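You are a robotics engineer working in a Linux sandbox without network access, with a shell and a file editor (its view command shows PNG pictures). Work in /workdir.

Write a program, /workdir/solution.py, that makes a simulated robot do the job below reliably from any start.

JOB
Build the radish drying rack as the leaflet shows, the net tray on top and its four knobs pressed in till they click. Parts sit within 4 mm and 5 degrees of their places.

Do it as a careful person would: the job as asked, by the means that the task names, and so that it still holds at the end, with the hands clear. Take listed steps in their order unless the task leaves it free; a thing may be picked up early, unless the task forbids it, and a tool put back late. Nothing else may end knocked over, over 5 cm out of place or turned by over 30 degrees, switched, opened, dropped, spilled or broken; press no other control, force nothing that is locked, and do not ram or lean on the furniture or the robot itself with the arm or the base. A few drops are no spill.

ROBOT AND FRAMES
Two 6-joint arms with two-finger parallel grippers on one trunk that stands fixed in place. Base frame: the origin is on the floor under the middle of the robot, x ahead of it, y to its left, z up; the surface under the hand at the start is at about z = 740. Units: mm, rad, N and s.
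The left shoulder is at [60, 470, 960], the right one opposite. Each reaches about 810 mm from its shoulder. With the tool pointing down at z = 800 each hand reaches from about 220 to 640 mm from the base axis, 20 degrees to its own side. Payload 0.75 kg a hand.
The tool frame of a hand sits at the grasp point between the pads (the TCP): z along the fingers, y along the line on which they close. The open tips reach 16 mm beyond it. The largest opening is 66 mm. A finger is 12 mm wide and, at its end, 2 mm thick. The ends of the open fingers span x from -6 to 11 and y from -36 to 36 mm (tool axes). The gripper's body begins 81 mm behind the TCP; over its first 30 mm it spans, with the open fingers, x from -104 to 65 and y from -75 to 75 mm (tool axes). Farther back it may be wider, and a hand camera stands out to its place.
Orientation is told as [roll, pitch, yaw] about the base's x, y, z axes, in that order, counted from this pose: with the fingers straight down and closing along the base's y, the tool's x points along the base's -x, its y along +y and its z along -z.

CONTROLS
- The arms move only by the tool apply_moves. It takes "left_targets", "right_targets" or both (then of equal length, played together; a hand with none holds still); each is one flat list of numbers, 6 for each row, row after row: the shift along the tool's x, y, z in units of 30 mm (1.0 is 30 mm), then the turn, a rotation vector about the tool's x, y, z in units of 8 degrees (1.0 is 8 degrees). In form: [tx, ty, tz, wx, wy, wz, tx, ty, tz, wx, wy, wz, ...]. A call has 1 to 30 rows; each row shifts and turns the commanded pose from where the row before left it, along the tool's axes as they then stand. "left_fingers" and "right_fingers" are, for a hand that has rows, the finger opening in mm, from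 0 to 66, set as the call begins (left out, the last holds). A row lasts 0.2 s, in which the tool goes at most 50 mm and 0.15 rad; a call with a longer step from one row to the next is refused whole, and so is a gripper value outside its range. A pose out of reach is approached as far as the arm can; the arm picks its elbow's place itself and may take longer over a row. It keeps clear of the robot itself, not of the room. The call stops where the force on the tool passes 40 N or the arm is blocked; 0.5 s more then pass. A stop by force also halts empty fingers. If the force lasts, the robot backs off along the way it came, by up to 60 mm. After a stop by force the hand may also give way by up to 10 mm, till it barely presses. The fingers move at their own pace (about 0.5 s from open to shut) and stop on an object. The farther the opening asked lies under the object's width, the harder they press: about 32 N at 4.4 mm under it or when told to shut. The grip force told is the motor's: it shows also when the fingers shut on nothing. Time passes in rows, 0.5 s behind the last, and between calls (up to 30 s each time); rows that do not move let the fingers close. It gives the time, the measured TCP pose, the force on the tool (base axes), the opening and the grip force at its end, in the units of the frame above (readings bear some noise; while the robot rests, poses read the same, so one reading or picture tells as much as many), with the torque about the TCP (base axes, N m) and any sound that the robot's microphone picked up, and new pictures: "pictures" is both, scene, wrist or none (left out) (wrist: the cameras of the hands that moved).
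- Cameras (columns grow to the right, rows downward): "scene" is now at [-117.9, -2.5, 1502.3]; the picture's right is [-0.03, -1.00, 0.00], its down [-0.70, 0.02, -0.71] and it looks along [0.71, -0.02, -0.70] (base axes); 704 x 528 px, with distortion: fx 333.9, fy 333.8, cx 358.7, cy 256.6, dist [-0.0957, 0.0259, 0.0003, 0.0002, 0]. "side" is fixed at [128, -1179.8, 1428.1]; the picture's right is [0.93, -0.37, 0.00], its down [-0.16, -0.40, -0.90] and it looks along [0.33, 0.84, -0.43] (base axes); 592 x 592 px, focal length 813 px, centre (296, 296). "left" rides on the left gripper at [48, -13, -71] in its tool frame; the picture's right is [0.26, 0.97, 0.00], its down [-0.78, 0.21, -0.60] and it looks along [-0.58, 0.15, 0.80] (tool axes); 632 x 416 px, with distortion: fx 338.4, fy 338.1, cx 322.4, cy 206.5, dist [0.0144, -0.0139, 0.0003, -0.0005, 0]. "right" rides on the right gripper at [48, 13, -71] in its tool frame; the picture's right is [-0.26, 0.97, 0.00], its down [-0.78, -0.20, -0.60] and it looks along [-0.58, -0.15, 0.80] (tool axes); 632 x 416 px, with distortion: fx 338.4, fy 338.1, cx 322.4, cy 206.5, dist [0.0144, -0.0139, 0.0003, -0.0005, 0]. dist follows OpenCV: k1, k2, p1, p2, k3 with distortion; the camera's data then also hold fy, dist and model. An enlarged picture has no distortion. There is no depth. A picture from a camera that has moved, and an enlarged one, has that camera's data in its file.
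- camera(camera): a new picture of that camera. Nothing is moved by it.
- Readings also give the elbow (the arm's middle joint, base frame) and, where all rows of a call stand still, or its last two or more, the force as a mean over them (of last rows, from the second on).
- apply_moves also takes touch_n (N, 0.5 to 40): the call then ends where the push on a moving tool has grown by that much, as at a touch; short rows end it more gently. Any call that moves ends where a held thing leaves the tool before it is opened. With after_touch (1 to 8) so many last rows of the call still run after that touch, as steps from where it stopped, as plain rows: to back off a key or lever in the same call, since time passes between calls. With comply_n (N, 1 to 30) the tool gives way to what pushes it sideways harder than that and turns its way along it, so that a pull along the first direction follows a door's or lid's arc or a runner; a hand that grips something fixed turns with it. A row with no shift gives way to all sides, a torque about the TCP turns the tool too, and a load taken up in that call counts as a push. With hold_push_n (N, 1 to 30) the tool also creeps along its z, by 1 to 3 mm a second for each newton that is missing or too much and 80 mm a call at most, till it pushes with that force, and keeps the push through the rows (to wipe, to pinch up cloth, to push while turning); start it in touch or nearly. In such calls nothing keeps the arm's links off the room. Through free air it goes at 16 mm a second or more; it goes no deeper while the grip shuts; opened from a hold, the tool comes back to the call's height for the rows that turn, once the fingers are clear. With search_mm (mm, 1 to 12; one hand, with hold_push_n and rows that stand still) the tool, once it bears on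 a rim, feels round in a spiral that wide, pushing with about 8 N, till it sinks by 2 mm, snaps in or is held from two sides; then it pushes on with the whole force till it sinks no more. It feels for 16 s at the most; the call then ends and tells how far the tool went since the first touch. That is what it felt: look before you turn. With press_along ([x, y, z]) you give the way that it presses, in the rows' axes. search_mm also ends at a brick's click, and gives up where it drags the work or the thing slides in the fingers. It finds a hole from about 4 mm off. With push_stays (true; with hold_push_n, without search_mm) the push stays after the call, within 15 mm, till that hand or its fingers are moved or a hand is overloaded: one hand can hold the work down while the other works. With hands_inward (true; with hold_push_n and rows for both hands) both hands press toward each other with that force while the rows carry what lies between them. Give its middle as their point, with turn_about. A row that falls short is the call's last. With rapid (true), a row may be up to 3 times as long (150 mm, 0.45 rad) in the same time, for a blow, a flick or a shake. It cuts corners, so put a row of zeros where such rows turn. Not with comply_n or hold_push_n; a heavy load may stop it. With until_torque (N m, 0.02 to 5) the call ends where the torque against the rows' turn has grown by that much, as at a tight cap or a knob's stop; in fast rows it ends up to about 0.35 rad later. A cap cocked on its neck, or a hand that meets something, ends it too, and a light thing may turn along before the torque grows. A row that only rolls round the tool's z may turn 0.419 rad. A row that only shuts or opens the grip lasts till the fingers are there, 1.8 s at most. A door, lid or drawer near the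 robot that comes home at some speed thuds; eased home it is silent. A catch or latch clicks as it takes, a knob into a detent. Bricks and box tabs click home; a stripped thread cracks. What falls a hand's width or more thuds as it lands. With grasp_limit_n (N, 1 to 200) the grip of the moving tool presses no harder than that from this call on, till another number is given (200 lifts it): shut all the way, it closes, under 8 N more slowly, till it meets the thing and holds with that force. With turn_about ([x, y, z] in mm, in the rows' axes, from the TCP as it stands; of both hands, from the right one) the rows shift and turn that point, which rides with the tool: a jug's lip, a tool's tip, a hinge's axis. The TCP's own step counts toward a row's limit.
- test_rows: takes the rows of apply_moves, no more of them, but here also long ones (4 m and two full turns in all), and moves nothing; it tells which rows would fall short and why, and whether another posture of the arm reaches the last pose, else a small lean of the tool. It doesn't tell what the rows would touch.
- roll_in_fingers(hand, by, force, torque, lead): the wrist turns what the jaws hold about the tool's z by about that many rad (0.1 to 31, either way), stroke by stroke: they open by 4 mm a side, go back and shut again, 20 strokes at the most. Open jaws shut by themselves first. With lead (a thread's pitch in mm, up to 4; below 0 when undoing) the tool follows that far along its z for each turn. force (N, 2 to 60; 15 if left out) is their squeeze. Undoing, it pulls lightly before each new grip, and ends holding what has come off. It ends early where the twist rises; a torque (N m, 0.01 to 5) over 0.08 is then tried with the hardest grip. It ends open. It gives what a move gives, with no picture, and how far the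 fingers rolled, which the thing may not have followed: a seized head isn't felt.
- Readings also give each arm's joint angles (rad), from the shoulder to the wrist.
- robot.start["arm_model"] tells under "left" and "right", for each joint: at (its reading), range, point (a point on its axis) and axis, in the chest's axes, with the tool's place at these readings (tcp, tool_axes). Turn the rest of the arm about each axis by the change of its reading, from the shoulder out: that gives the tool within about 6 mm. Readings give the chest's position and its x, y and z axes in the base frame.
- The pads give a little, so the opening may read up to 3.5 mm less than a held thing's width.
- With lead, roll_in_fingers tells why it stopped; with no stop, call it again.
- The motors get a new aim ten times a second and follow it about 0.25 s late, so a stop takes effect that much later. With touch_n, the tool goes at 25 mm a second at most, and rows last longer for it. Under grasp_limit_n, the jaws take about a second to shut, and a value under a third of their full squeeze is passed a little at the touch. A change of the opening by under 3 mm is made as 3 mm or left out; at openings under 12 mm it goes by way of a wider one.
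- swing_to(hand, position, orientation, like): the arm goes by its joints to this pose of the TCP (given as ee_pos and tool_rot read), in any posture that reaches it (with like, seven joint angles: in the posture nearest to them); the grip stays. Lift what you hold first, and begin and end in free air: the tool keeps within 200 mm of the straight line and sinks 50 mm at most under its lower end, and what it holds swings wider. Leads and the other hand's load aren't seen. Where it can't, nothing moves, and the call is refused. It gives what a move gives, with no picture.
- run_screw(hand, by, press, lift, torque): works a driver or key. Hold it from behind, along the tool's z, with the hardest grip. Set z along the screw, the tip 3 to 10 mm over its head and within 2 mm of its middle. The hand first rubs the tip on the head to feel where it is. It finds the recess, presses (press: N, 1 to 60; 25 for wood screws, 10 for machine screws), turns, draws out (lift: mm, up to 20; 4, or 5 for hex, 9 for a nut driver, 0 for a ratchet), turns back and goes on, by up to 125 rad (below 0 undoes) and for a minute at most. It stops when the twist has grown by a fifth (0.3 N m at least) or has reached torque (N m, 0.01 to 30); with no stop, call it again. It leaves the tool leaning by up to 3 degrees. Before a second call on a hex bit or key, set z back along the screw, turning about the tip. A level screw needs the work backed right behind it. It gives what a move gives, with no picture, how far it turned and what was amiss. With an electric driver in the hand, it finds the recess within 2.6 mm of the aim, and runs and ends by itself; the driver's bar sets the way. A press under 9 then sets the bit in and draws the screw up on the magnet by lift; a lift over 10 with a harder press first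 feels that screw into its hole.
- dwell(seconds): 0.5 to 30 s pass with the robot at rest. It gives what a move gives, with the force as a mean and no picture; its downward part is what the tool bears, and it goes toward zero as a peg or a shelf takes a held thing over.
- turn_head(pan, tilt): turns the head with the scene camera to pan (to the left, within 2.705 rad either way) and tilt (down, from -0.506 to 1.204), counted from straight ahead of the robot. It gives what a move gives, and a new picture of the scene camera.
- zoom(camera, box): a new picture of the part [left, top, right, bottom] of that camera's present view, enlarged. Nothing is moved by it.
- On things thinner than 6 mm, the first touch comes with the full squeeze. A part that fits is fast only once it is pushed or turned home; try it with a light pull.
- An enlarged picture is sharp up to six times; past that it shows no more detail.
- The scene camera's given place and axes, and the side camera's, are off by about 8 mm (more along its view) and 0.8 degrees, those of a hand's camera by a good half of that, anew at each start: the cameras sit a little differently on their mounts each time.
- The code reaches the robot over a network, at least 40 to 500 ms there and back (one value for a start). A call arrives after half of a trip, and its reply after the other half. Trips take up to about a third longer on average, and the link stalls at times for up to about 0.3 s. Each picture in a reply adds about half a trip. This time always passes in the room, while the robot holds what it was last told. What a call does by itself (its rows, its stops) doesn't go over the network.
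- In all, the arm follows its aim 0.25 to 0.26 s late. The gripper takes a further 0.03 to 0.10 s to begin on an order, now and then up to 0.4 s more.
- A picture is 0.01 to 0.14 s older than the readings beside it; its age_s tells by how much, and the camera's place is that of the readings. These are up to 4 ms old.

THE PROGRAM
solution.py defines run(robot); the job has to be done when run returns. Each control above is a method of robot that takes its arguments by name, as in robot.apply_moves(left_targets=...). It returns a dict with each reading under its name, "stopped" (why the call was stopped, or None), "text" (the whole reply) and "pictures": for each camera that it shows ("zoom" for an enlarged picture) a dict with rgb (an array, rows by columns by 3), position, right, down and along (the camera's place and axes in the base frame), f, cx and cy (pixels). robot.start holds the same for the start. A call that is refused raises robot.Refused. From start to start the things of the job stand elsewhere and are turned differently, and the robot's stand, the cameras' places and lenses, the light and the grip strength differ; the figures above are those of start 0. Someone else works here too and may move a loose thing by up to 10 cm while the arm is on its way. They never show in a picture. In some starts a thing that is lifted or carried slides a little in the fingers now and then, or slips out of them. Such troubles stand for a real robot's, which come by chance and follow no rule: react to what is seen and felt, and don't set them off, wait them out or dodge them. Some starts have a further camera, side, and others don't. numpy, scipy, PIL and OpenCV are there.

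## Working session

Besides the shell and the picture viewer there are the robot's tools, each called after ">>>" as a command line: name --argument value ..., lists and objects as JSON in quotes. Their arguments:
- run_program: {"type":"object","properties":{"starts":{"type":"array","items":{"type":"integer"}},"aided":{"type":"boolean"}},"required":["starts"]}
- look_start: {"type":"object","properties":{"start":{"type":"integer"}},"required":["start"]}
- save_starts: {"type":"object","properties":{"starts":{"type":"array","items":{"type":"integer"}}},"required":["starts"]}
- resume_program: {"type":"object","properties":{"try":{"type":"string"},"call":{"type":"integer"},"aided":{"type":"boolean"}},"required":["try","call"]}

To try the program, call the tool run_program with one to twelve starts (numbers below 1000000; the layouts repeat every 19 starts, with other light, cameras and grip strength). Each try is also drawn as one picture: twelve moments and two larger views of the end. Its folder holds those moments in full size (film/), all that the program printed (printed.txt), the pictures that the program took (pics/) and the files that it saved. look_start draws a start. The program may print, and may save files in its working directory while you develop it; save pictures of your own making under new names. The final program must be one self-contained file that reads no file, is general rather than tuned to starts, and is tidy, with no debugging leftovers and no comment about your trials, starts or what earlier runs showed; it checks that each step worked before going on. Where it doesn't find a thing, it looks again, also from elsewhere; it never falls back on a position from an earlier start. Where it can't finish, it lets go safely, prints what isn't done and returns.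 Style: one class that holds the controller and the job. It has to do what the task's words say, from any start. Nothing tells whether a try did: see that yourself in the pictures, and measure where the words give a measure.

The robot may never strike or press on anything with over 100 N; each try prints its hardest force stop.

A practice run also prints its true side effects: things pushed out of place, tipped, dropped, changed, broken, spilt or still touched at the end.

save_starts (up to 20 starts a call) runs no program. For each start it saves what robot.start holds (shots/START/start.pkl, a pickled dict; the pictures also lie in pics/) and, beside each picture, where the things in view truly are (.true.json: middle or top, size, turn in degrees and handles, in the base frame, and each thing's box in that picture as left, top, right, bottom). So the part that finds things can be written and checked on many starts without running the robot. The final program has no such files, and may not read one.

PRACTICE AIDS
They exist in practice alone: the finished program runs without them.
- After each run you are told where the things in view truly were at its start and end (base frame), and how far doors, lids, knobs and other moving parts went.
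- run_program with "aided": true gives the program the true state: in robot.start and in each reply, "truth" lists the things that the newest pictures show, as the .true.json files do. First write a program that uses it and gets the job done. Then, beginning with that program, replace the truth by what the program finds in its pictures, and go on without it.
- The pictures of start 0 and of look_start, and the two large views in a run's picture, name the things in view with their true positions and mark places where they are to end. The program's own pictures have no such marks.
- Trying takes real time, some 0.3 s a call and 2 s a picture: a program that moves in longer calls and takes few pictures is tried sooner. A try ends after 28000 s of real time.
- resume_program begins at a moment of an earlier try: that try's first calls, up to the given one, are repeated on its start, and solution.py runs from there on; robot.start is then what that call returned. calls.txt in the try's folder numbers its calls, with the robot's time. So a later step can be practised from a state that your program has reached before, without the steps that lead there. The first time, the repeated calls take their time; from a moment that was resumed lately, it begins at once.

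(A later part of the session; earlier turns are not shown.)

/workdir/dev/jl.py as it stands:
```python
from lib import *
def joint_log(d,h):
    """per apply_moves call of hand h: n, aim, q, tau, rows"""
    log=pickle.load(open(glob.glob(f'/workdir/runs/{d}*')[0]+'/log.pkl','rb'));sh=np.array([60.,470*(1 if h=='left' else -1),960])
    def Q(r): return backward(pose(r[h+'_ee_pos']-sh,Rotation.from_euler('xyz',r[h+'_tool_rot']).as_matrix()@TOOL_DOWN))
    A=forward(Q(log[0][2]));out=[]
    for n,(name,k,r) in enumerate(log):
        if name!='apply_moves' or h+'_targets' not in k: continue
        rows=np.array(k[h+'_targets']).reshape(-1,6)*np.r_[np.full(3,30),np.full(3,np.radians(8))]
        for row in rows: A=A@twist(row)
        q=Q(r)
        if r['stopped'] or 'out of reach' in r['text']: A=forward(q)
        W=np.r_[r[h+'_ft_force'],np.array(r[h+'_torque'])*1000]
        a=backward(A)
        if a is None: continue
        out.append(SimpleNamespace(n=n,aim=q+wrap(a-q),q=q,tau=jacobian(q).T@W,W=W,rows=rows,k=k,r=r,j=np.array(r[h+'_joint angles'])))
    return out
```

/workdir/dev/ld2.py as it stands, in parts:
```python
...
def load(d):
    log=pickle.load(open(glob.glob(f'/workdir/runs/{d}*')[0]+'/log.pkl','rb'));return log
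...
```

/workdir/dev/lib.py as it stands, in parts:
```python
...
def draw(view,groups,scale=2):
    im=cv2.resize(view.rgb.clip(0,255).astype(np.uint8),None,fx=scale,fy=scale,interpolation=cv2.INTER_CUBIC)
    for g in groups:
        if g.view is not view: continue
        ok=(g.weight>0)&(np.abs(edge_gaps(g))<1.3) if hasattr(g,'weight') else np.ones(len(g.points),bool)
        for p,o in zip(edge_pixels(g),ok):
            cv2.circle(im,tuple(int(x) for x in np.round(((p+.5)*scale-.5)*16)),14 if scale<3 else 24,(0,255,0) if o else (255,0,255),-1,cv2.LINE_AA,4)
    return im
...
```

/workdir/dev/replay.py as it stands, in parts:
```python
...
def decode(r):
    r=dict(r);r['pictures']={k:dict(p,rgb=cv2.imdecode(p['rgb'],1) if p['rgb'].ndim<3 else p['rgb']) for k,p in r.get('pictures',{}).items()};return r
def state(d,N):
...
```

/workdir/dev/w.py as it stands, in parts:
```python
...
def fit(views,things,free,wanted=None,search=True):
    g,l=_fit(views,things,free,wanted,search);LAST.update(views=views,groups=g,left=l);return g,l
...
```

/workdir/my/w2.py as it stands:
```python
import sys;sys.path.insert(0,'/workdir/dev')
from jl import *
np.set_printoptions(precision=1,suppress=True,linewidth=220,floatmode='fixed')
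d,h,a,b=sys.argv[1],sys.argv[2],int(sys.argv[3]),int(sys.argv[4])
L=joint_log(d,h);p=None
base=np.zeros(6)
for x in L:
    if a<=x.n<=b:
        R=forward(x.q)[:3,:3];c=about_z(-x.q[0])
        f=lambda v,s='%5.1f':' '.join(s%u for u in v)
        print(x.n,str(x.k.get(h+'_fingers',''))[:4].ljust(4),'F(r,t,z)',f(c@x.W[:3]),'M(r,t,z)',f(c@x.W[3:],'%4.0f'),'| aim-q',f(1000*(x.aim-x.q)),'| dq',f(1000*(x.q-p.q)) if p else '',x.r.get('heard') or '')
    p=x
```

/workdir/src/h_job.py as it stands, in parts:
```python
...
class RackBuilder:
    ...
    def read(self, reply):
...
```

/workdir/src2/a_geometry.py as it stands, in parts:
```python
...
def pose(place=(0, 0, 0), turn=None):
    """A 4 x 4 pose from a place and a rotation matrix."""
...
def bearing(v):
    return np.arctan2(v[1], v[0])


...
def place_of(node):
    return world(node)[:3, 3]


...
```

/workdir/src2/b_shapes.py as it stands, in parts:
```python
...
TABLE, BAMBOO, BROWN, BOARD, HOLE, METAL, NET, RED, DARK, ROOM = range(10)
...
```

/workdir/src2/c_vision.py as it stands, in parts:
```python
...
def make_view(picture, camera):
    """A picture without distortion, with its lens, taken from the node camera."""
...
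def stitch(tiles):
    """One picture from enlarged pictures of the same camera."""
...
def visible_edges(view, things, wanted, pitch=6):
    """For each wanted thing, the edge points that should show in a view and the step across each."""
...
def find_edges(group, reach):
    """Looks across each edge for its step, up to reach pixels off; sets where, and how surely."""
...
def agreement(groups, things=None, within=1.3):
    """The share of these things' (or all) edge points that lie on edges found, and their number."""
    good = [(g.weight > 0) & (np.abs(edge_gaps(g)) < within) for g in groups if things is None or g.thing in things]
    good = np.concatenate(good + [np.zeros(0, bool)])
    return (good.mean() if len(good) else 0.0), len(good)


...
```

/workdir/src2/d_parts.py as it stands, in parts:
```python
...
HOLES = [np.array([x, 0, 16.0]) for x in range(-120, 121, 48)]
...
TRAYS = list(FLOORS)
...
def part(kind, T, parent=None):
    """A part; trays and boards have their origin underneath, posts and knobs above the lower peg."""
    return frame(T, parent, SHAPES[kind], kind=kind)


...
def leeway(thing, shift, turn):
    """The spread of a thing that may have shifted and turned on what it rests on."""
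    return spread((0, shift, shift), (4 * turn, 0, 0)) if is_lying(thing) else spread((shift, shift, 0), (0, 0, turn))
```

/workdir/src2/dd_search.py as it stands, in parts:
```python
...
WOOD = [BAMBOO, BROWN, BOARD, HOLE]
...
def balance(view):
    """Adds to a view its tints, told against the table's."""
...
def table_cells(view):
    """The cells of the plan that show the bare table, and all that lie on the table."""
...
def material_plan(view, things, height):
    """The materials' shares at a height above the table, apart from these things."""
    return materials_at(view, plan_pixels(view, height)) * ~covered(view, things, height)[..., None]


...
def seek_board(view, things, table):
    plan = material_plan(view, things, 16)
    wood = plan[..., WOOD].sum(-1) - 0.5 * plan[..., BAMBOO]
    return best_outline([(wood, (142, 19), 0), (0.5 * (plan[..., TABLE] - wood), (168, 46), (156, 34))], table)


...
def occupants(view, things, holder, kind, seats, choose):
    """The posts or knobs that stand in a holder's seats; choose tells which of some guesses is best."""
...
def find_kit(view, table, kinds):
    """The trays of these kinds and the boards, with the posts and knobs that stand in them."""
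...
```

```bash
cd /workdir && for d in runs/063*; do echo == $d; grep -E "MOVE post|STROKE" $d/dbg.txt | grep -B1 "STROKE" | grep -v '^--' | cut -c1-170 | awk '/MOVE/{m=$8" "$9" "$10" "$11" "$15} /STROKE/{print m, $0}'; done
```

```text
== runs/063_start88
-> 576.0 94.1 772.0 tilt-in-hand [198 404s]     STROKE went 1.3 -0.9 -5.6 F -0.6 0.7 3.0 t2 z801 sway  -> t0 z801 sway 
-> 445.1 132.1 772.0 tilt-in-hand [352 603s]     STROKE went -0.7 -0.3 -13.3 F -0.4 -0.5 3.8 t0 z801 sway 0 -> t0 z801 sway 0
-> 514.8 -115.8 772.0 tilt-in-hand [405 670s]     STROKE went -1.9 -1.2 -16.2 F -1.2 -1.0 2.7 t0 z801 sway 00 -> t0 z801 sway 00
-> 384.2 -78.8 772.0 tilt-in-hand [438 711s]     STROKE went 0.4 -0.1 -13.0 F -0.6 -0.8 4.1 t4 z802 sway 000 -> t0 z801 sway 000
-> 576.5 94.9 862.0 tilt-in-hand [538 852s]     STROKE went 0.1 -0.2 -11.3 F 1.1 -0.7 1.9 t1 z891 sway 0000 -> t0 z891 sway 0000
-> 444.9 133.9 862.2 tilt-in-hand [572 895s]     STROKE went -0.5 0.4 -14.4 F -0.9 0.8 4.0 t0 z891 sway 00000 -> t0 z891 sway 00000
-> 514.9 -115.1 862.4 tilt-in-hand [625 965s]     STROKE went 0.0 -0.1 -10.4 F 0.5 0.0 4.0 t1 z891 sway 000000 -> t0 z891 sway 000000
-> 383.8 -79.1 862.0 tilt-in-hand [677 1027s]     STROKE went 0.4 0.4 -10.5 F 1.0 1.1 3.8 t1 z891 sway 0000000 -> t0 z891 sway 0000000
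== runs/063_start89
-> 508.0 300.2 772.0 tilt-in-hand [225 597s]     STROKE went -0.1 0.6 -11.3 F 1.9 -0.6 3.1 t0 z801 sway  -> t1 z801 sway 
-> 370.8 299.0 772.0 tilt-in-hand [316 749s]     STROKE went -0.1 0.0 -12.2 F -0.3 0.0 3.8 t0 z801 sway 0 -> t0 z801 sway 0
-> 512.6 81.3 772.0 tilt-in-hand [546 1113s]     STROKE went 0.2 0.1 -10.0 F 0.2 0.6 3.8 t0 z801 sway 00 -> t0 z801 sway 00
-> 374.9 80.8 772.0 tilt-in-hand [603 1204s]     STROKE went 0.1 -0.1 -11.2 F 1.3 0.1 3.1 t1 z801 sway 00 -> t0 z801 sway 00
-> 506.7 301.1 862.0 tilt-in-hand [680 1353s]     STROKE went 0.4 -0.0 -10.1 F 1.3 -0.4 4.0 t0 z891 sway 0000 -> t0 z891 sway 0000
-> 369.2 299.1 862.0 tilt-in-hand [715 1410s]     STROKE went -0.1 -0.0 -12.0 F 0.0 -0.1 3.9 t0 z891 sway 0000 -> t0 z891 sway 0000
== runs/063_start90
-> 511.6 165.1 772.0 tilt-in-hand [220 566s]     STROKE went 0.6 -0.8 -9.2 F 0.3 0.4 3.7 t0 z801 sway  -> t0 z801 sway 
-> 375.4 166.7 772.0 tilt-in-hand [293 648s]     STROKE went -1.1 0.6 -13.1 F 0.2 -0.4 3.2 t0 z801 sway 0 -> t0 z801 sway 0
-> 510.7 -54.8 772.0 tilt-in-hand [476 867s]     STROKE went 0.2 0.6 -7.9 F 0.6 1.0 3.2 t1 z801 sway 00 -> t0 z801 sway 00
-> 374.5 -54.4 772.0 tilt-in-hand [613 1042s]     STROKE went -0.5 -0.7 -13.0 F 0.6 -0.6 3.7 t0 z801 sway 000 -> t0 z801 sway 000
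-> 511.9 164.5 862.0 tilt-in-hand [734 1199s]     STROKE went -0.3 -0.3 -9.0 F 0.6 -0.2 3.2 t0 z891 sway 00 -> t0 z891 sway 00
-> 375.8 166.3 861.8 tilt-in-hand [765 1242s]     STROKE went -0.3 -0.2 -11.7 F -0.2 -0.7 4.3 t0 z891 sway 00000 -> t0 z891 sway 00000
-> 510.4 -55.5 862.0 tilt-in-hand [831 1326s]     STROKE went 0.6 0.3 -7.6 F 3.7 2.8 2.8 t0 z891 sway 000 -> t0 z891 sway 000
-> 374.5 -54.5 862.0 tilt-in-hand [976 1500s]     STROKE went 0.4 0.5 -9.4 F 0.3 0.0 3.3 t0 z891 sway 00000 -> t0 z891 sway 00000
== runs/063_start91
-> 525.3 40.7 772.0 tilt-in-hand [596 1030s]     STROKE went -0.1 -0.3 -12.4 F 0.0 -1.2 2.8 t1 z785 sway  -> t0 z785 sway 
-> 525.3 40.7 772.0 tilt-in-hand [687 1134s]     STROKE went -1.7 0.5 -14.2 F -2.7 2.1 0.8 t0 z801 sway  -> t0 z801 sway 
-> 395.0 6.0 772.0 tilt-in-hand [887 1382s]     STROKE went 0.0 0.2 -10.3 F 0.1 -0.5 2.5 t0 z801 sway 0 -> t0 z801 sway 0
-> 581.4 -172.1 772.0 tilt-in-hand [972 1492s]     STROKE went 0.4 0.2 -10.8 F -0.4 0.1 2.7 t1 z801 sway 00 -> t0 z801 sway 00
-> 448.8 -205.5 772.0 tilt-in-hand [1052 1581s]     STROKE went -0.3 0.3 -12.7 F 0.2 -0.5 2.1 t0 z801 sway 000 -> t0 z801 sway 000
-> 527.1 40.2 862.0 tilt-in-hand [1155 1729s]     STROKE went -0.2 0.5 -9.5 F 1.6 -1.2 3.1 t0 z891 sway 0000 -> t0 z891 sway 0000
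-> 394.9 7.4 861.8 tilt-in-hand [1231 1816s]     STROKE went 0.5 -0.3 -9.7 F 0.6 -0.9 2.8 t3 z892 sway 00000 -> t0 z891 sway 00000
-> 581.5 -172.0 862.0 tilt-in-hand [1266 1866s]     STROKE went -1.1 -0.6 -10.0 F 1.6 1.5 3.0 t0 z891 sway 000000 -> t0 z891 sway 000000
-> 447.8 -205.7 861.6 tilt-in-hand [1323 1932s]     STROKE went 0.4 0.0 -12.0 F 0.2 -0.3 4.2 t0 z891 sway 0000000 -> t0 z891 sway 0000000
== runs/063_start92
-> 525.8 210.3 772.0 tilt-in-hand [228 548s]     STROKE went -0.5 0.1 -12.2 F 0.6 0.0 2.5 t0 z801 sway  -> t0 z801 sway 
-> 389.6 208.3 772.0 tilt-in-hand [303 628s]     STROKE went 0.0 -0.3 -13.4 F 0.8 -0.6 4.4 t0 z801 sway 0 -> t0 z801 sway 0
-> 531.2 -7.5 772.0 tilt-in-hand [379 716s]     STROKE went 0.3 0.4 -6.7 F 0.8 -1.2 2.4 t3 z801 sway 00 -> t1 z801 sway 00
-> 391.0 -14.6 772.0 tilt-in-hand [413 753s]     STROKE went -0.4 0.2 -12.6 F 1.3 0.0 3.0 t1 z801 sway 000 -> t0 z801 sway 000
-> 526.4 206.8 862.0 tilt-in-hand [524 900s]     STROKE went -0.6 0.7 -12.8 F -0.3 1.0 3.2 t1 z891 sway 0000 -> t1 z891 sway 0000
-> 390.4 208.2 862.3 tilt-in-hand [570 950s]     STROKE went 0.1 0.5 -12.5 F 1.2 0.2 3.7 t0 z891 sway 00000 -> t0 z891 sway 00000
-> 526.9 -13.4 862.0 tilt-in-hand [655 1050s]     STROKE went 0.4 0.4 -7.6 F -1.0 0.1 2.9 t1 z891 sway 000000 -> t0 z891 sway 000000
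-> 390.5 -14.3 862.0 tilt-in-hand [713 1113s]     STROKE went -0.0 0.3 -11.1 F 0.3 0.6 3.6 t1 z891 sway 0000000 -> t0 z891 sway 0000000
== runs/063_start93
-> 518.3 57.0 772.0 tilt-in-hand [152 334s]     STROKE went 0.3 0.1 -9.4 F 1.1 0.4 2.8 t1 z801 sway  -> t0 z801 sway 
-> 381.8 62.7 772.0 tilt-in-hand [185 374s]     STROKE went 0.6 0.1 -11.8 F 0.2 0.0 2.7 t1 z801 sway 0 -> t0 z801 sway 0
-> 509.8 -162.9 772.0 tilt-in-hand [340 563s]     STROKE went 0.1 0.4 -11.1 F 0.2 0.4 3.4 t1 z801 sway 00 -> t0 z801 sway 00
-> 374.2 -158.0 772.0 tilt-in-hand [431 675s]     STROKE went 0.0 0.2 -12.7 F -0.9 1.8 3.0 t1 z801 sway 000 -> t0 z801 sway 000
-> 518.7 56.7 862.0 tilt-in-hand [582 861s]     STROKE went -0.2 0.0 -7.7 F 0.4 0.8 2.4 t1 z891 sway 0000 -> t1 z891 sway 0000
-> 382.7 62.3 862.0 tilt-in-hand [750 1066s]     STROKE went 0.3 0.0 -11.6 F 0.4 -0.1 3.0 t0 z891 sway 00000 -> t0 z891 sway 00000
-> 509.3 -162.8 862.3 tilt-in-hand [825 1174s]     STROKE went 0.3 0.2 -10.9 F -0.6 -0.1 2.9 t0 z891 sway 000000 -> t0 z891 sway 000000
-> 374.1 -157.7 861.9 tilt-in-hand [881 1243s]     STROKE went 0.1 -0.3 -13.3 F -0.7 0.2 3.0 t1 z891 sway 0000000 -> t0 z891 sway 0000000
```

```bash
cd /workdir && python my/w2.py 068_start88 left 112 134; echo; python my/w2.py 068_start89 left 258 276; echo; python my/w2.py 068_start89 left 378 394
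```

```text
112      F(r,t,z)  -5.0   0.7  -0.4 M(r,t,z)   31  -76  -20 | aim-q   3.8   4.5  -6.8   8.1   1.1  -2.7 | dq   0.1   1.1   6.4  -0.3  -4.5   1.0 
113      F(r,t,z)  -5.7  -0.1  -0.1 M(r,t,z)   17  -74   20 | aim-q   3.3   5.8  -9.7   8.1   2.8  -2.9 | dq   3.3  14.1 -52.8  -1.9  38.6   5.3 
114      F(r,t,z)  -4.7  -0.1   0.5 M(r,t,z)  -47  -71   10 | aim-q   2.6  -3.3   8.9   9.0 -10.8  -2.5 | dq   0.7   9.1 -18.6  -0.9  13.5  -0.4 
115      F(r,t,z)   3.8   0.1  -0.6 M(r,t,z)  -31   76   20 | aim-q   2.7 -19.5  24.4   6.6 -20.1  -3.6 | dq  -1.2   0.2  19.6   3.2  -9.8  -1.0 
116      F(r,t,z)   3.0  -0.3   0.1 M(r,t,z)  -31   76   30 | aim-q   1.3 -19.7  30.2   8.3 -24.6  -6.0 | dq   0.5   2.3   3.6  -1.2  -6.8   0.8 
117      F(r,t,z)   3.1   0.3  -0.3 M(r,t,z)  -21   96  -20 | aim-q  -0.7 -17.8  27.4   9.0 -23.6  -8.3 | dq   0.3  -0.7   8.1   0.1  -7.4  -0.0 
118      F(r,t,z)   3.2   0.9   0.2 M(r,t,z)  -43   93  -20 | aim-q  -0.3 -16.9  21.4   7.7 -19.5  -7.1 | dq  -0.4  -0.9   6.0   1.4  -4.0  -1.2 
119      F(r,t,z)   3.2  -0.3   0.2 M(r,t,z)  -29   90  -10 | aim-q  -0.9 -13.9  19.7   7.5 -17.8  -6.6 | dq   0.0  -0.4   1.7   0.4  -4.3  -1.3 
120      F(r,t,z)   3.4   0.4   0.2 M(r,t,z)  -39   70   40 | aim-q  -0.2 -12.1  17.4   7.3 -17.3  -5.9 | dq  -1.6   1.0   4.8   0.7  -5.7  -2.0 
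121      F(r,t,z)   0.1   0.3   0.2 M(r,t,z)  -43   92    0 | aim-q   0.6  -7.7  16.1   7.1 -18.5  -5.1 | dq  -0.1  -0.3   1.4   0.1  -3.1  -0.2 
122      F(r,t,z)  -0.6   0.1   1.0 M(r,t,z)  -43   93    0 | aim-q   0.7  -3.6  18.4   8.2 -17.9  -5.6 | dq   0.7   0.1   4.0  -1.1 -11.1   0.8 
123      F(r,t,z)   1.5  -0.2   0.3 M(r,t,z)  -57   95  -10 | aim-q   1.0  -5.9  21.2   5.8 -16.4  -4.1 | dq  -0.3   2.4  14.6   2.9 -18.8  -2.4 
124      F(r,t,z)   1.2   0.6   1.0 M(r,t,z)  -27   54    0 | aim-q   1.4  -7.3  29.6   4.7 -22.4  -3.5 | dq  -0.3   1.3  -1.6   1.3  -0.6  -1.0 
125      F(r,t,z)   0.2  -0.6   1.5 M(r,t,z)  -35   98  -30 | aim-q   1.0  -6.1  26.3   6.3 -19.3  -5.5 | dq   0.4  -1.2   3.3  -1.6  -3.1   2.0 
126      F(r,t,z)   1.7   0.1   0.1 M(r,t,z)  -25   68    0 | aim-q   2.0  -5.5  22.8   5.9 -18.5  -4.3 | dq  -0.2  -0.6  16.5   0.4 -13.9  -0.9 
127      F(r,t,z)   2.7   1.1   2.3 M(r,t,z)  -69  111   10 | aim-q   4.0  -5.7  23.0   2.8 -17.5  -0.8 | dq  -0.9   1.1   3.6   2.9  -5.6  -2.6 
128      F(r,t,z)   3.8  -0.4   2.1 M(r,t,z)   -5   58   10 | aim-q   2.9  -8.4  20.2   6.1 -14.9  -4.6 | dq   1.1  -1.9  31.0  -2.5 -26.2   2.4 
129      F(r,t,z)  -3.3  -0.4   0.4 M(r,t,z)   32   24    0 | aim-q   2.2  -4.6  10.7   8.1 -13.1  -5.1 | dq   0.7  14.2 -48.4  -3.2  38.2   2.7 
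130      F(r,t,z)  -5.3  -0.4   0.6 M(r,t,z)   30  146   10 | aim-q   1.7  -0.3   6.5   6.9 -16.3  -4.1 | dq  -0.5   7.9   1.6   1.8  -6.4  -2.6 
131      F(r,t,z)  -3.6  -0.4   2.0 M(r,t,z)   25  118  -20 | aim-q   0.1   2.7  14.2   9.5 -19.9  -9.1 | dq   0.3   6.9  -8.1  -1.8  -5.9   3.0 
132 38.2 F(r,t,z)  -2.0   0.9   1.3 M(r,t,z)  -41   57   20 | aim-q  -0.8   1.7  11.8   9.7 -16.4 -10.0 | dq   0.9   1.1   2.4  -0.3  -3.5   0.9 
133      F(r,t,z)   5.6   0.4  -1.3 M(r,t,z)    3 -122  -20 | aim-q  -0.0 -32.7  17.7   6.6  -9.1  -6.8 | dq  -3.8 -103.1  49.3   1.9  74.9  -2.2 
134      F(r,t,z)   5.6  -0.2  -1.5 M(r,t,z)  -22  -54  -20 | aim-q   0.8 -31.8  14.4   6.4  -8.6  -5.9 | dq  -0.8  -0.9   3.3   0.3  -0.4  -0.9 

258      F(r,t,z)  -2.1   0.2   1.2 M(r,t,z)   27   76    0 | aim-q   0.5  -3.0  12.2 -13.5 -12.9   6.5 | dq   1.3   5.9  -3.0  -1.0  -0.9   3.7 
259      F(r,t,z)  -1.7  -0.2   0.8 M(r,t,z)   28   90  -10 | aim-q  -0.2  -3.9  11.1 -13.3 -10.9   5.7 | dq   0.6   0.9   1.1  -0.2  -2.0   0.7 
260      F(r,t,z)  -1.8   0.2   0.2 M(r,t,z)   48   67  -10 | aim-q  -1.5  -4.0  11.5 -12.9 -11.2   4.2 | dq   0.1   0.5  -0.5  -0.0   0.1   0.1 
261      F(r,t,z)  -4.6   0.5   0.8 M(r,t,z)   22  -87    0 | aim-q  -1.5  -3.6  11.7 -12.9 -11.7   4.3 | dq  -0.2   3.0  -0.2   0.1  -2.8  -0.2 
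262      F(r,t,z)  -5.3   0.5   0.3 M(r,t,z)   -7    8   30 | aim-q  -2.8  -7.0  15.5 -12.0 -19.1   4.4 | dq   0.1   6.2  -3.8  -0.5   4.7  -1.5 
263      F(r,t,z)  -4.9   0.3   1.4 M(r,t,z)  -26   30   20 | aim-q  -2.9  -5.0  15.3 -12.0 -20.9   4.3 | dq  -0.0   0.7  -1.1   0.0   0.3  -0.0 
264      F(r,t,z)  -2.2   0.7   1.2 M(r,t,z)  -16   65   30 | aim-q  -3.3  -3.5  14.7 -11.9 -20.9   4.0 | dq  -0.2   4.5  -0.4   0.1  -5.0  -0.3 
265      F(r,t,z)  -3.4   0.3   0.7 M(r,t,z)  -14   93  -20 | aim-q  -2.9  -4.4  15.7 -12.1 -21.9   4.5 | dq  -0.0   6.1  -1.5   0.1  -3.6  -0.1 
266      F(r,t,z)  -3.2  -0.1   0.4 M(r,t,z)  -11  136    0 | aim-q  -3.0  -4.0  15.3 -12.0 -22.0   4.3 | dq  -0.3   2.8   0.2   0.1  -3.0  -0.3 
267      F(r,t,z)  -3.0   0.2   1.8 M(r,t,z)  -13  107  -30 | aim-q  -3.0  -4.1  15.2 -12.0 -21.7   4.3 | dq   0.0   0.1   0.1   0.0  -0.2  -0.0 
268      F(r,t,z)  -2.8  -0.0   1.3 M(r,t,z)  -21  101   10 | aim-q  -2.4  -3.3  14.2 -12.3 -20.5   5.1 | dq  -0.4   3.8   0.5   0.1  -5.3  -0.5 
269      F(r,t,z)  -3.4  -0.3   0.2 M(r,t,z)  -13  107    0 | aim-q  -1.0  -4.9  16.1 -12.8 -21.9   6.8 | dq   0.1   4.7  -1.9   0.0  -1.8   0.1 
270      F(r,t,z)  -0.9   0.3   2.6 M(r,t,z)  -20  -84   20 | aim-q  -1.0  -8.2  29.5 -11.5 -21.9   6.3 | dq   0.0   1.0   8.7  -1.3 -19.7   0.6 
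271      F(r,t,z)   7.6  -1.1  -1.1 M(r,t,z)   13  -15  -30 | aim-q   0.6 -27.2  23.7 -12.4 -14.2   8.4 | dq   0.9  -2.6  26.8   0.1  -7.2   0.8 
272      F(r,t,z)  -4.3   1.0   1.3 M(r,t,z)    4   56  -10 | aim-q   0.8  -1.3   6.7 -12.5 -19.0   8.6 | dq  -0.2   2.2  -1.9   0.0  -4.4  -0.3 
273      F(r,t,z)  -5.8  -0.4   2.2 M(r,t,z)   34  -24   20 | aim-q   1.9  -2.8  10.7 -11.5 -18.6   9.2 | dq  -0.2  16.5 -20.4  -1.2   1.0   0.5 
274 38.2 F(r,t,z)  -0.5   0.2   0.4 M(r,t,z)    7   85  -10 | aim-q   0.0  -4.6  11.5 -10.2 -13.5   4.7 | dq   1.9   1.9  -0.8  -1.3  -5.1   4.5 
275      F(r,t,z)   6.4   0.1  -1.9 M(r,t,z)   36  -88    0 | aim-q   0.9 -40.7  20.7 -10.6  -2.7   5.9 | dq  -0.1 -95.2  29.1   0.5  82.1  -0.9 
276      F(r,t,z)   6.2   0.6  -1.4 M(r,t,z)   22  -87  -10 | aim-q   1.0 -40.9  21.8 -11.0  -5.6   7.1 | dq  -0.1   0.2  -1.1   0.3   2.9  -1.2 

378      F(r,t,z)   1.0   0.3   0.4 M(r,t,z)    5   92   10 | aim-q  -3.8 -14.5  29.6 -17.2 -22.4  10.8 | dq  -0.6  -0.8   9.7  -0.9  -7.0  -0.3 
379      F(r,t,z)   1.3  -0.2  -0.1 M(r,t,z)   29   60  -30 | aim-q  -4.3 -15.2  26.6 -14.7 -19.3   7.9 | dq   0.5   0.7   3.1  -2.6  -3.1   2.9 
380      F(r,t,z)   1.9  -0.3   0.4 M(r,t,z)   11   84  -10 | aim-q  -4.2 -13.9  26.7 -16.5 -20.2   9.6 | dq  -0.6   0.7   0.9   1.2  -2.1  -1.2 
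381      F(r,t,z)  -0.8   0.1   0.3 M(r,t,z)   24   18    0 | aim-q  -4.3 -11.4  23.4 -15.7 -20.8   8.8 | dq   0.1   0.5   2.8  -1.6  -1.8   1.8 
382      F(r,t,z)  -0.5   0.6   0.6 M(r,t,z)   37   66  -30 | aim-q  -3.8 -11.1  24.3 -15.7 -21.0   9.5 | dq  -0.3   4.8  -1.2  -1.5  -4.4   1.5 
383      F(r,t,z)  -0.9   0.2   0.4 M(r,t,z)    1  114  -30 | aim-q  -3.8  -9.4  25.2 -17.3 -24.3  11.2 | dq   0.2   2.5  -0.6   0.1  -0.8   0.3 
384      F(r,t,z)  -0.3  -0.1   0.4 M(r,t,z)   53   79  -40 | aim-q  -3.6  -8.8  24.9 -17.1 -21.5   9.5 | dq   0.1   5.2  -0.0  -2.0  -8.2   4.4 
385      F(r,t,z)   0.9  -0.3   0.5 M(r,t,z)   25   82  -10 | aim-q  -3.4  -8.3  28.6 -17.2 -23.7  10.4 | dq  -0.4   1.8   1.3  -2.1  -4.8   1.8 
386      F(r,t,z)   1.0  -0.8   0.9 M(r,t,z)   39   81    0 | aim-q  -3.4  -8.2  27.0 -16.8 -22.2   9.9 | dq  -0.1  -0.1   1.6  -0.4  -1.5   0.5 
387      F(r,t,z)   1.0   0.3   0.6 M(r,t,z)   39   80  -20 | aim-q  -3.6  -8.6  29.5 -17.6 -24.3  10.7 | dq   0.4   5.2   0.7  -1.9  -5.6   2.8 
388      F(r,t,z)   2.2   0.1   1.1 M(r,t,z)  -11   80  -30 | aim-q  -3.6  -7.2  26.8 -18.5 -20.3  13.0 | dq  -0.4   1.8   6.1  -1.1 -10.4   0.0 
389      F(r,t,z)   3.0  -0.1   3.0 M(r,t,z)   32   24  -20 | aim-q  -3.8  -5.8  16.4 -15.6  -0.4   7.2 | dq   0.3  -1.0  29.2  -9.5 -38.4  14.3 
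390      F(r,t,z)  -5.0   0.4   0.9 M(r,t,z)  -25  -82   40 | aim-q  -5.2  -3.1  -0.6 -11.5   0.1   4.2 | dq   0.6   5.6 -14.7   4.4  22.0  -8.3 
391      F(r,t,z)  -6.7   1.4   2.8 M(r,t,z)  -41  -95   50 | aim-q  -4.3  -2.3   6.6 -14.3  -6.4   9.3 | dq  -1.7  11.9 -20.0   3.3   6.4  -6.3 
392      F(r,t,z)  -2.2  -0.6   2.7 M(r,t,z)   -7  108  -40 | aim-q  -0.9   0.1   9.9 -14.3 -10.4   7.1 | dq   0.1   9.4  -3.9  -5.9  -5.9  11.9 
393 37.7 F(r,t,z)  -3.6  -0.5   1.1 M(r,t,z)   33  -76   30 | aim-q  -1.5  -5.2   7.8 -12.6  -8.7   4.1 | dq   0.6   5.4   2.1  -1.7  -1.8   2.9 thud, thud, thud
394      F(r,t,z)   4.6   0.4  -2.4 M(r,t,z)  -22  -54   40 | aim-q   1.2 -39.2  25.6  -8.5  -8.1   6.2 | dq  12.3 -120.9  68.3   9.0  69.3 -10.6 
```

```bash
cd /workdir && cat dev/replay.py dev/sub.py dev/lib.py | head -120; grep -nE "survey|!!!" runs/068_start91/dbg.txt | cut -c1-260; ls runs/068_start91 | head -20; ls runs/068_start91/pics | tail -5
```

```text
# replays a try offline up to a call, with the try's own code; gives the builder and the module's globals
import glob,pickle,os,sys,cv2,numpy as np,types,tempfile
class Stop(BaseException): pass
def decode(r):
    r=dict(r);r['pictures']={k:dict(p,rgb=cv2.imdecode(p['rgb'],1) if p['rgb'].ndim<3 else p['rgb']) for k,p in r.get('pictures',{}).items()};return r
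def state(d,N):
    D=glob.glob(f'/workdir/runs/{d}*')[0];f=f'{D}/state_{N}.pkl'
    if os.path.exists(f): return pickle.load(open(f,'rb'))
    log=pickle.load(open(D+'/log.pkl','rb'));cwd=os.getcwd();os.chdir(tempfile.mkdtemp())
    G={'__name__':'x'};exec(open(D+'/solution.py').read(),G)
    class Fake:
        start=log[0][2];Refused=KeyError;n=0
        def __getattr__(s,name):
            def g(**k):
                Fake.n+=1
                if Fake.n>N: raise Stop
                assert log[Fake.n][0]==name,(Fake.n,name,log[Fake.n][0])
                return decode(log[Fake.n][2])
            return g
    b=G['RackBuilder'](Fake())
    try: b.work()
    except Stop: pass
    os.chdir(cwd);st={k:v for k,v in b.__dict__.items() if k!='robot'};pickle.dump(st,open(f,'wb'));return st
def collect(d,method='look'):
    """States (and arguments) just before each call of a method, with the number of calls made by then."""
    D=glob.glob(f'/workdir/runs/{d}*')[0];f=f'{D}/states_{method}.pkl'
    if os.path.exists(f): return pickle.load(open(f,'rb'))
    log=pickle.load(open(D+'/log.pkl','rb'));cwd=os.getcwd();os.chdir(tempfile.mkdtemp())
    G={'__name__':'x'};exec(open(D+'/solution.py').read(),G);out=[]
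    class Fake:
        start=log[0][2];Refused=KeyError;n=0
        def __getattr__(s,name):
            def g(**k):
                Fake.n+=1
                if Fake.n>=len(log) or log[Fake.n][0]!=name: raise Stop
                return decode(log[Fake.n][2])
            return g
    B=G['RackBuilder'];orig=getattr(B,method)
    def hook(s,*a,**k):
        out.append((Fake.n,pickle.dumps(({k:v for k,v in s.__dict__.items() if k not in('robot','head_picture')},a))));return orig(s,*a,**k)
    setattr(B,method,hook)
    try: B(Fake()).work()
    except Stop: pass
    os.chdir(cwd);pickle.dump(out,open(f,'wb'));return out
if __name__=='__main__':
    for d in sys.argv[1:]: print(d,len(collect(d)))
def sub(f,a,b):
    f='/workdir/'+f;s=open(f).read();assert s.count(a)==1,(f,a,s.count(a));open(f,'w').write(s.replace(a,b))
import glob,time,pickle,json,sys
import os
for _p in sorted(glob.glob(os.environ.get('SRC','/workdir/src')+'/*.py')): exec(compile(open(_p).read(),_p,'exec'))
np.set_printoptions(precision=2,suppress=True,linewidth=170)
def draw(view,groups,scale=2):
    im=cv2.resize(view.rgb.clip(0,255).astype(np.uint8),None,fx=scale,fy=scale,interpolation=cv2.INTER_CUBIC)
    for g in groups:
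        if g.view is not view: continue
        ok=(g.weight>0)&(np.abs(edge_gaps(g))<1.3) if hasattr(g,'weight') else np.ones(len(g.points),bool)
        for p,o in zip(edge_pixels(g),ok):
            cv2.circle(im,tuple(int(x) for x in np.round(((p+.5)*scale-.5)*16)),14 if scale<3 else 24,(0,255,0) if o else (255,0,255),-1,cv2.LINE_AA,4)
    return im
def mont(ims,n,path,scale=1):
    h=max(i.shape[0] for i in ims);w=max(i.shape[1] for i in ims)
    ims=[np.pad(i,((0,h-i.shape[0]),(0,w-i.shape[1]),(0,0))) for i in ims]
    while len(ims)%n: ims.append(ims[0]*0)
    m=np.vstack([np.hstack(ims[i:i+n]) for i in range(0,len(ims),n)])
    if scale!=1: m=cv2.resize(m,None,fx=scale,fy=scale,interpolation=cv2.INTER_AREA if scale<1 else cv2.INTER_CUBIC)
    cv2.imwrite(path,m[...,::-1])
def truth_things(T):
    out=[];seen=set()
    for t in T:
        c=np.array(t['centre']);a=np.radians(t['yaw']);n=t['name']
        if (n,tuple(c)) in seen: continue
        seen.add((n,tuple(c)))
        if 'tray' in n: out.append(part(n,pose(c-[0,0,16],about_z(a))))
        elif 'knob' in n:
            R=about_z(a+np.pi)@about_y(np.pi/2);out.append(part('knob',pose(c-4.5*R[:,2],R)))
    P=np.array(sorted({tuple(t['centre']) for t in T if 'post' in t['name']}));dy=[o for o in out if o.kind=='drip tray'][0].T[1,3]
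    for side in (P[P[:,1]>dy],P[P[:,1]<dy]):
        if len(side)<4: continue
        d=unit(side[-1]-side[0]);c=side.mean(0)-48*d
        b=part('board',pose([c[0],c[1],740],about_z(bearing(d))));out.append(b)
        for k in range(2,6): out.append(part('post',pose(HOLES[k]),b))
    return out
def shot(s):
    r=pickle.load(open(f'/workdir/shots/{s}/start.pkl','rb'));T=[]
    for f in sorted(glob.glob(f'/workdir/shots/{s}/pics/*.true.json')):
        t=json.load(open(f));T+=t if isinstance(t,list) else t['things']
    return r,truth_things(T)
1:[8 15s] survey {} net tray 535,-490,0; slatted tray 535,296,0; drip tray 562,-123,0; board 434,-267,0; board 514,96,-0; knob 370,-79,12; knob 335,19,12; knob 311,-35,12; knob 401,-134,12 built 1
4:[45 136s] survey {} net tray 535,-490,0; slatted tray 535,296,0; drip tray 562,-123,0; board 434,-267,0; board 514,96,-0; knob 370,-79,12; knob 335,19,12; knob 311,-35,12; knob 401,-134,12 built 1
51:[147 399s] survey {} net tray 535,-490,0; slatted tray 535,296,0; drip tray 481,-78,0; board 434,-267,0; board 514,97,-0; knob 388,-705,12; knob 309,173,12; knob 311,-158,12; knob 311,-35,12 built 1
154:[330 644s] survey {} net tray 535,-490,0; slatted tray 535,296,0; drip tray 480,-77,-0; board 432,-267,-0; board 514,98,0; knob 388,-705,12; knob 309,173,12; knob 311,-158,12; knob 311,-35,12 built 5
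155:[330 644s] !!! the board is not to be seen < survey<survey<advance<advance
156:[339 664s] survey {} net tray 535,-490,0; slatted tray 535,296,0; drip tray 480,-77,-0; board 432,-267,-0; board 514,98,0; knob 388,-705,12; knob 309,173,12; knob 311,-158,12; knob 311,-35,12 built 5
157:[339 664s] !!! the board is not to be seen < survey<survey<advance<advance
158:[342 670s] survey {} net tray 534,-489,0; slatted tray 535,296,0; drip tray 481,-78,0; board 433,-268,0; board 514,98,-0; knob 388,-705,12; knob 309,173,12; knob 311,-158,12; knob 311,-35,12 built 5
187:[402 761s] survey {} net tray 534,-489,0; drip tray 481,-77,0; board 433,-268,0; board 514,98,-0; knob 388,-705,12; knob 309,173,12; knob 311,-158,12; knob 311,-35,12 built 6
188:[402 761s] !!! the board is not to be seen < survey<survey<advance<advance
189:[411 781s] survey {} net tray 534,-489,0; drip tray 481,-77,0; board 433,-268,0; board 514,98,-0; knob 388,-705,12; knob 309,173,12; knob 311,-158,12; knob 311,-35,12 built 6
190:[411 781s] !!! the board is not to be seen < survey<survey<advance<advance
191:[420 800s] survey {} net tray 534,-489,0; drip tray 481,-77,0; board 433,-268,0; board 514,98,-0; knob 388,-705,12; knob 309,173,12; knob 311,-158,12; knob 311,-35,12 built 6
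192:[420 800s] !!! the board is not to be seen < survey<survey<advance<advance
193:[429 819s] survey {} net tray 534,-489,0; drip tray 481,-77,0; board 433,-268,0; board 514,98,-0; knob 388,-705,12; knob 309,173,12; knob 311,-158,12; knob 311,-35,12 built 6
194:[429 819s] !!! the board is not to be seen < survey<survey<advance<advance
195:[438 838s] survey {} net tray 534,-489,0; drip tray 481,-77,0; board 433,-268,0; board 514,98,-0; knob 388,-705,12; knob 309,173,12; knob 311,-158,12; knob 311,-35,12 built 6
196:[438 838s] !!! the board is not to be seen < survey<survey<advance<advance
197:[447 856s] survey {} net tray 534,-489,0; drip tray 481,-77,0; board 433,-268,0; board 514,98,-0; knob 388,-705,12; knob 309,173,12; knob 311,-158,12; knob 311,-35,12 built 6
198:[447 856s] !!! the board is not to be seen < survey<survey<advance<advance
calls.txt
dbg.txt
film
film.png
fit_0047_knob.jpg
fit_0056_hold.jpg
fit_0058_hold.jpg
fit_0070_knob.jpg
fit_0074_knob.jpg
fit_0083_hold.jpg
fit_0085_hold.jpg
fit_0098_knob.jpg
fit_0101_knob.jpg
fit_0110_hold.jpg
fit_0114_hold.jpg
fit_0129_knob.jpg
fit_0132_drip_tray.jpg
fit_0149_post.jpg
fit_0159_hold.jpg
fit_0161_drip_tray.jpg
484_scene.png
485_zoom.json
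485_zoom.png
486_zoom.json
486_zoom.png
```

```bash
cd /workdir && cat > my/s1.py <<'E'
# shows the survey view at a call of a run:  s1.py RUN call(of turn_head)
import sys;sys.path.insert(0,'/workdir/dev')
exec(open('/workdir/dev/lib.py').read())
import replay
def survey_view(d,N):
    D=glob.glob(f'/workdir/runs/{d}*')[0];log=pickle.load(open(D+'/log.pkl','rb'))
    assert log[N][0]=='turn_head',log[N][0]
    st=replay.state(d,N);tiles=[]
    k=N+1
    while log[k][0]=='zoom': tiles.append(replay.decode(log[k][2])['pictures']['zoom']);k+=1
    return st,balance(make_view(stitch(tiles),st['lens']))
if __name__=='__main__':
    st,view=survey_view(sys.argv[1],int(sys.argv[2]))
    bare,table=table_cells(view);things=find_kit(view,table,TRAYS)
    print([(t.kind,place_of(t).round()) for t in things if t.parent is None],len(things))
    g=visible_edges(view,things,things)
    for x in g: find_edges(x,2)
    cv2.imwrite('/workdir/my/a.png',draw(view,g,1)[...,::-1])
E
grep -n turn_head runs/068_start91/calls.txt | head -20; python my/s1.py 068_start91 394
```

```text
3:3 11.8 s turn_head
6:6 15.0 s turn_head
43:43 136.3 s turn_head
145:145 399.4 s turn_head
322:322 630.5 s turn_head
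325:325 637.4 s turn_head
328:328 643.8 s turn_head
331:331 650.2 s turn_head
334:334 657.0 s turn_head
337:337 663.6 s turn_head
340:340 670.0 s turn_head
394:394 747.9 s turn_head
397:397 754.8 s turn_head
400:400 761.3 s turn_head
403:403 767.7 s turn_head
406:406 774.3 s turn_head
409:409 781.0 s turn_head
412:412 787.4 s turn_head
415:415 794.1 s turn_head
418:418 800.5 s turn_head
[('net tray', array([ 534., -489.,  740.])), ('drip tray', array([481., -77., 740.])), ('board', array([ 433., -268.,  740.]))] 10
```

View /workdir/my/a.png

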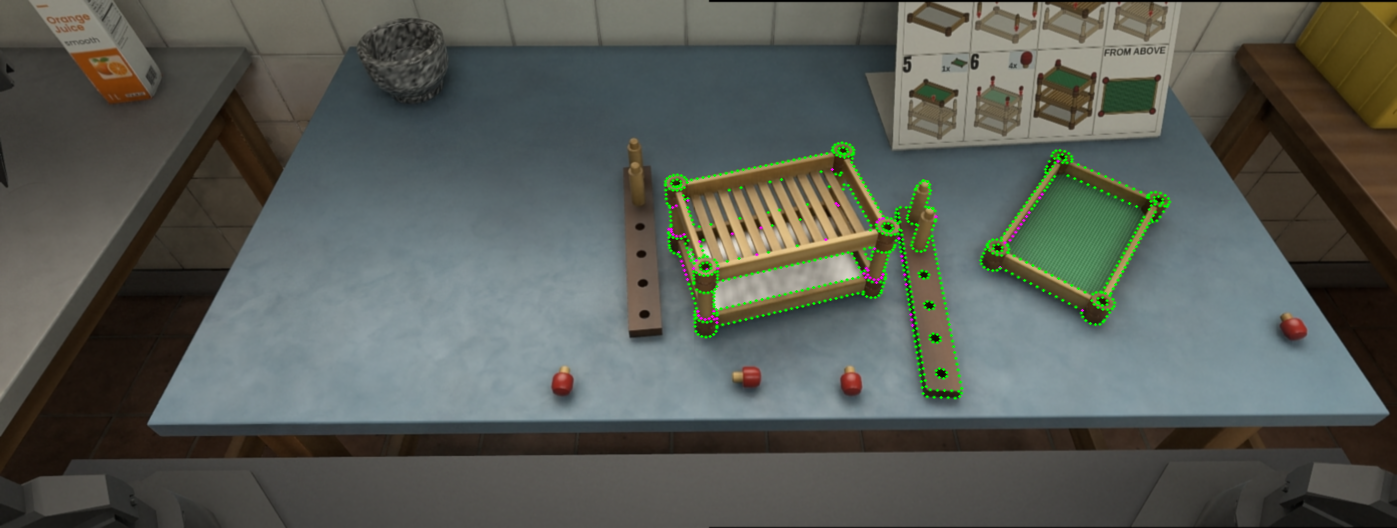

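```bash
cd /workdir && cat > my/s2.py <<'E'
exec(open('/workdir/my/s1.py').read().split("if __name__")[0])
st,view=survey_view(sys.argv[1],int(sys.argv[2]))
bare,table=table_cells(view);things=find_kit(view,table,TRAYS)
T=seek_board(view,things,table);print(T[:3,3],np.degrees(bearing(T[:,0])))
plan=material_plan(view,things,16)
wood = plan[..., WOOD].sum(-1) - 0.5 * plan[..., BAMBOO]
im=np.dstack([wood,plan[...,TABLE],table*.5])[::-1,::-1]
cv2.imwrite('/workdir/my/a.png',cv2.resize((im*255).astype(np.uint8)[...,::-1],None,fx=3,fy=3))
for shift in (0,-48,48):
    board=part('board',T@pose((shift,0,0)));guess=[board]+occupants(view,things+[board],board,'post',HOLES,likeliest)
    g,_=fit([view],things+guess,[(board,leeway(board,6,3))],wanted=guess);print(shift,len(guess),place_of(board),agreement(g))
E
python my/s2.py 068_start91 394
```

```text
[ 434. -764.  740.] 0.0
0 6 [ 433.05 -764.    740.  ] (np.float64(0.005025125628140704), 199)
-48 5 [ 386. -764.  740.] (np.float64(0.0), 169)
48 6 [ 481.18 -764.    740.  ] (np.float64(0.004524886877828055), 221)
```

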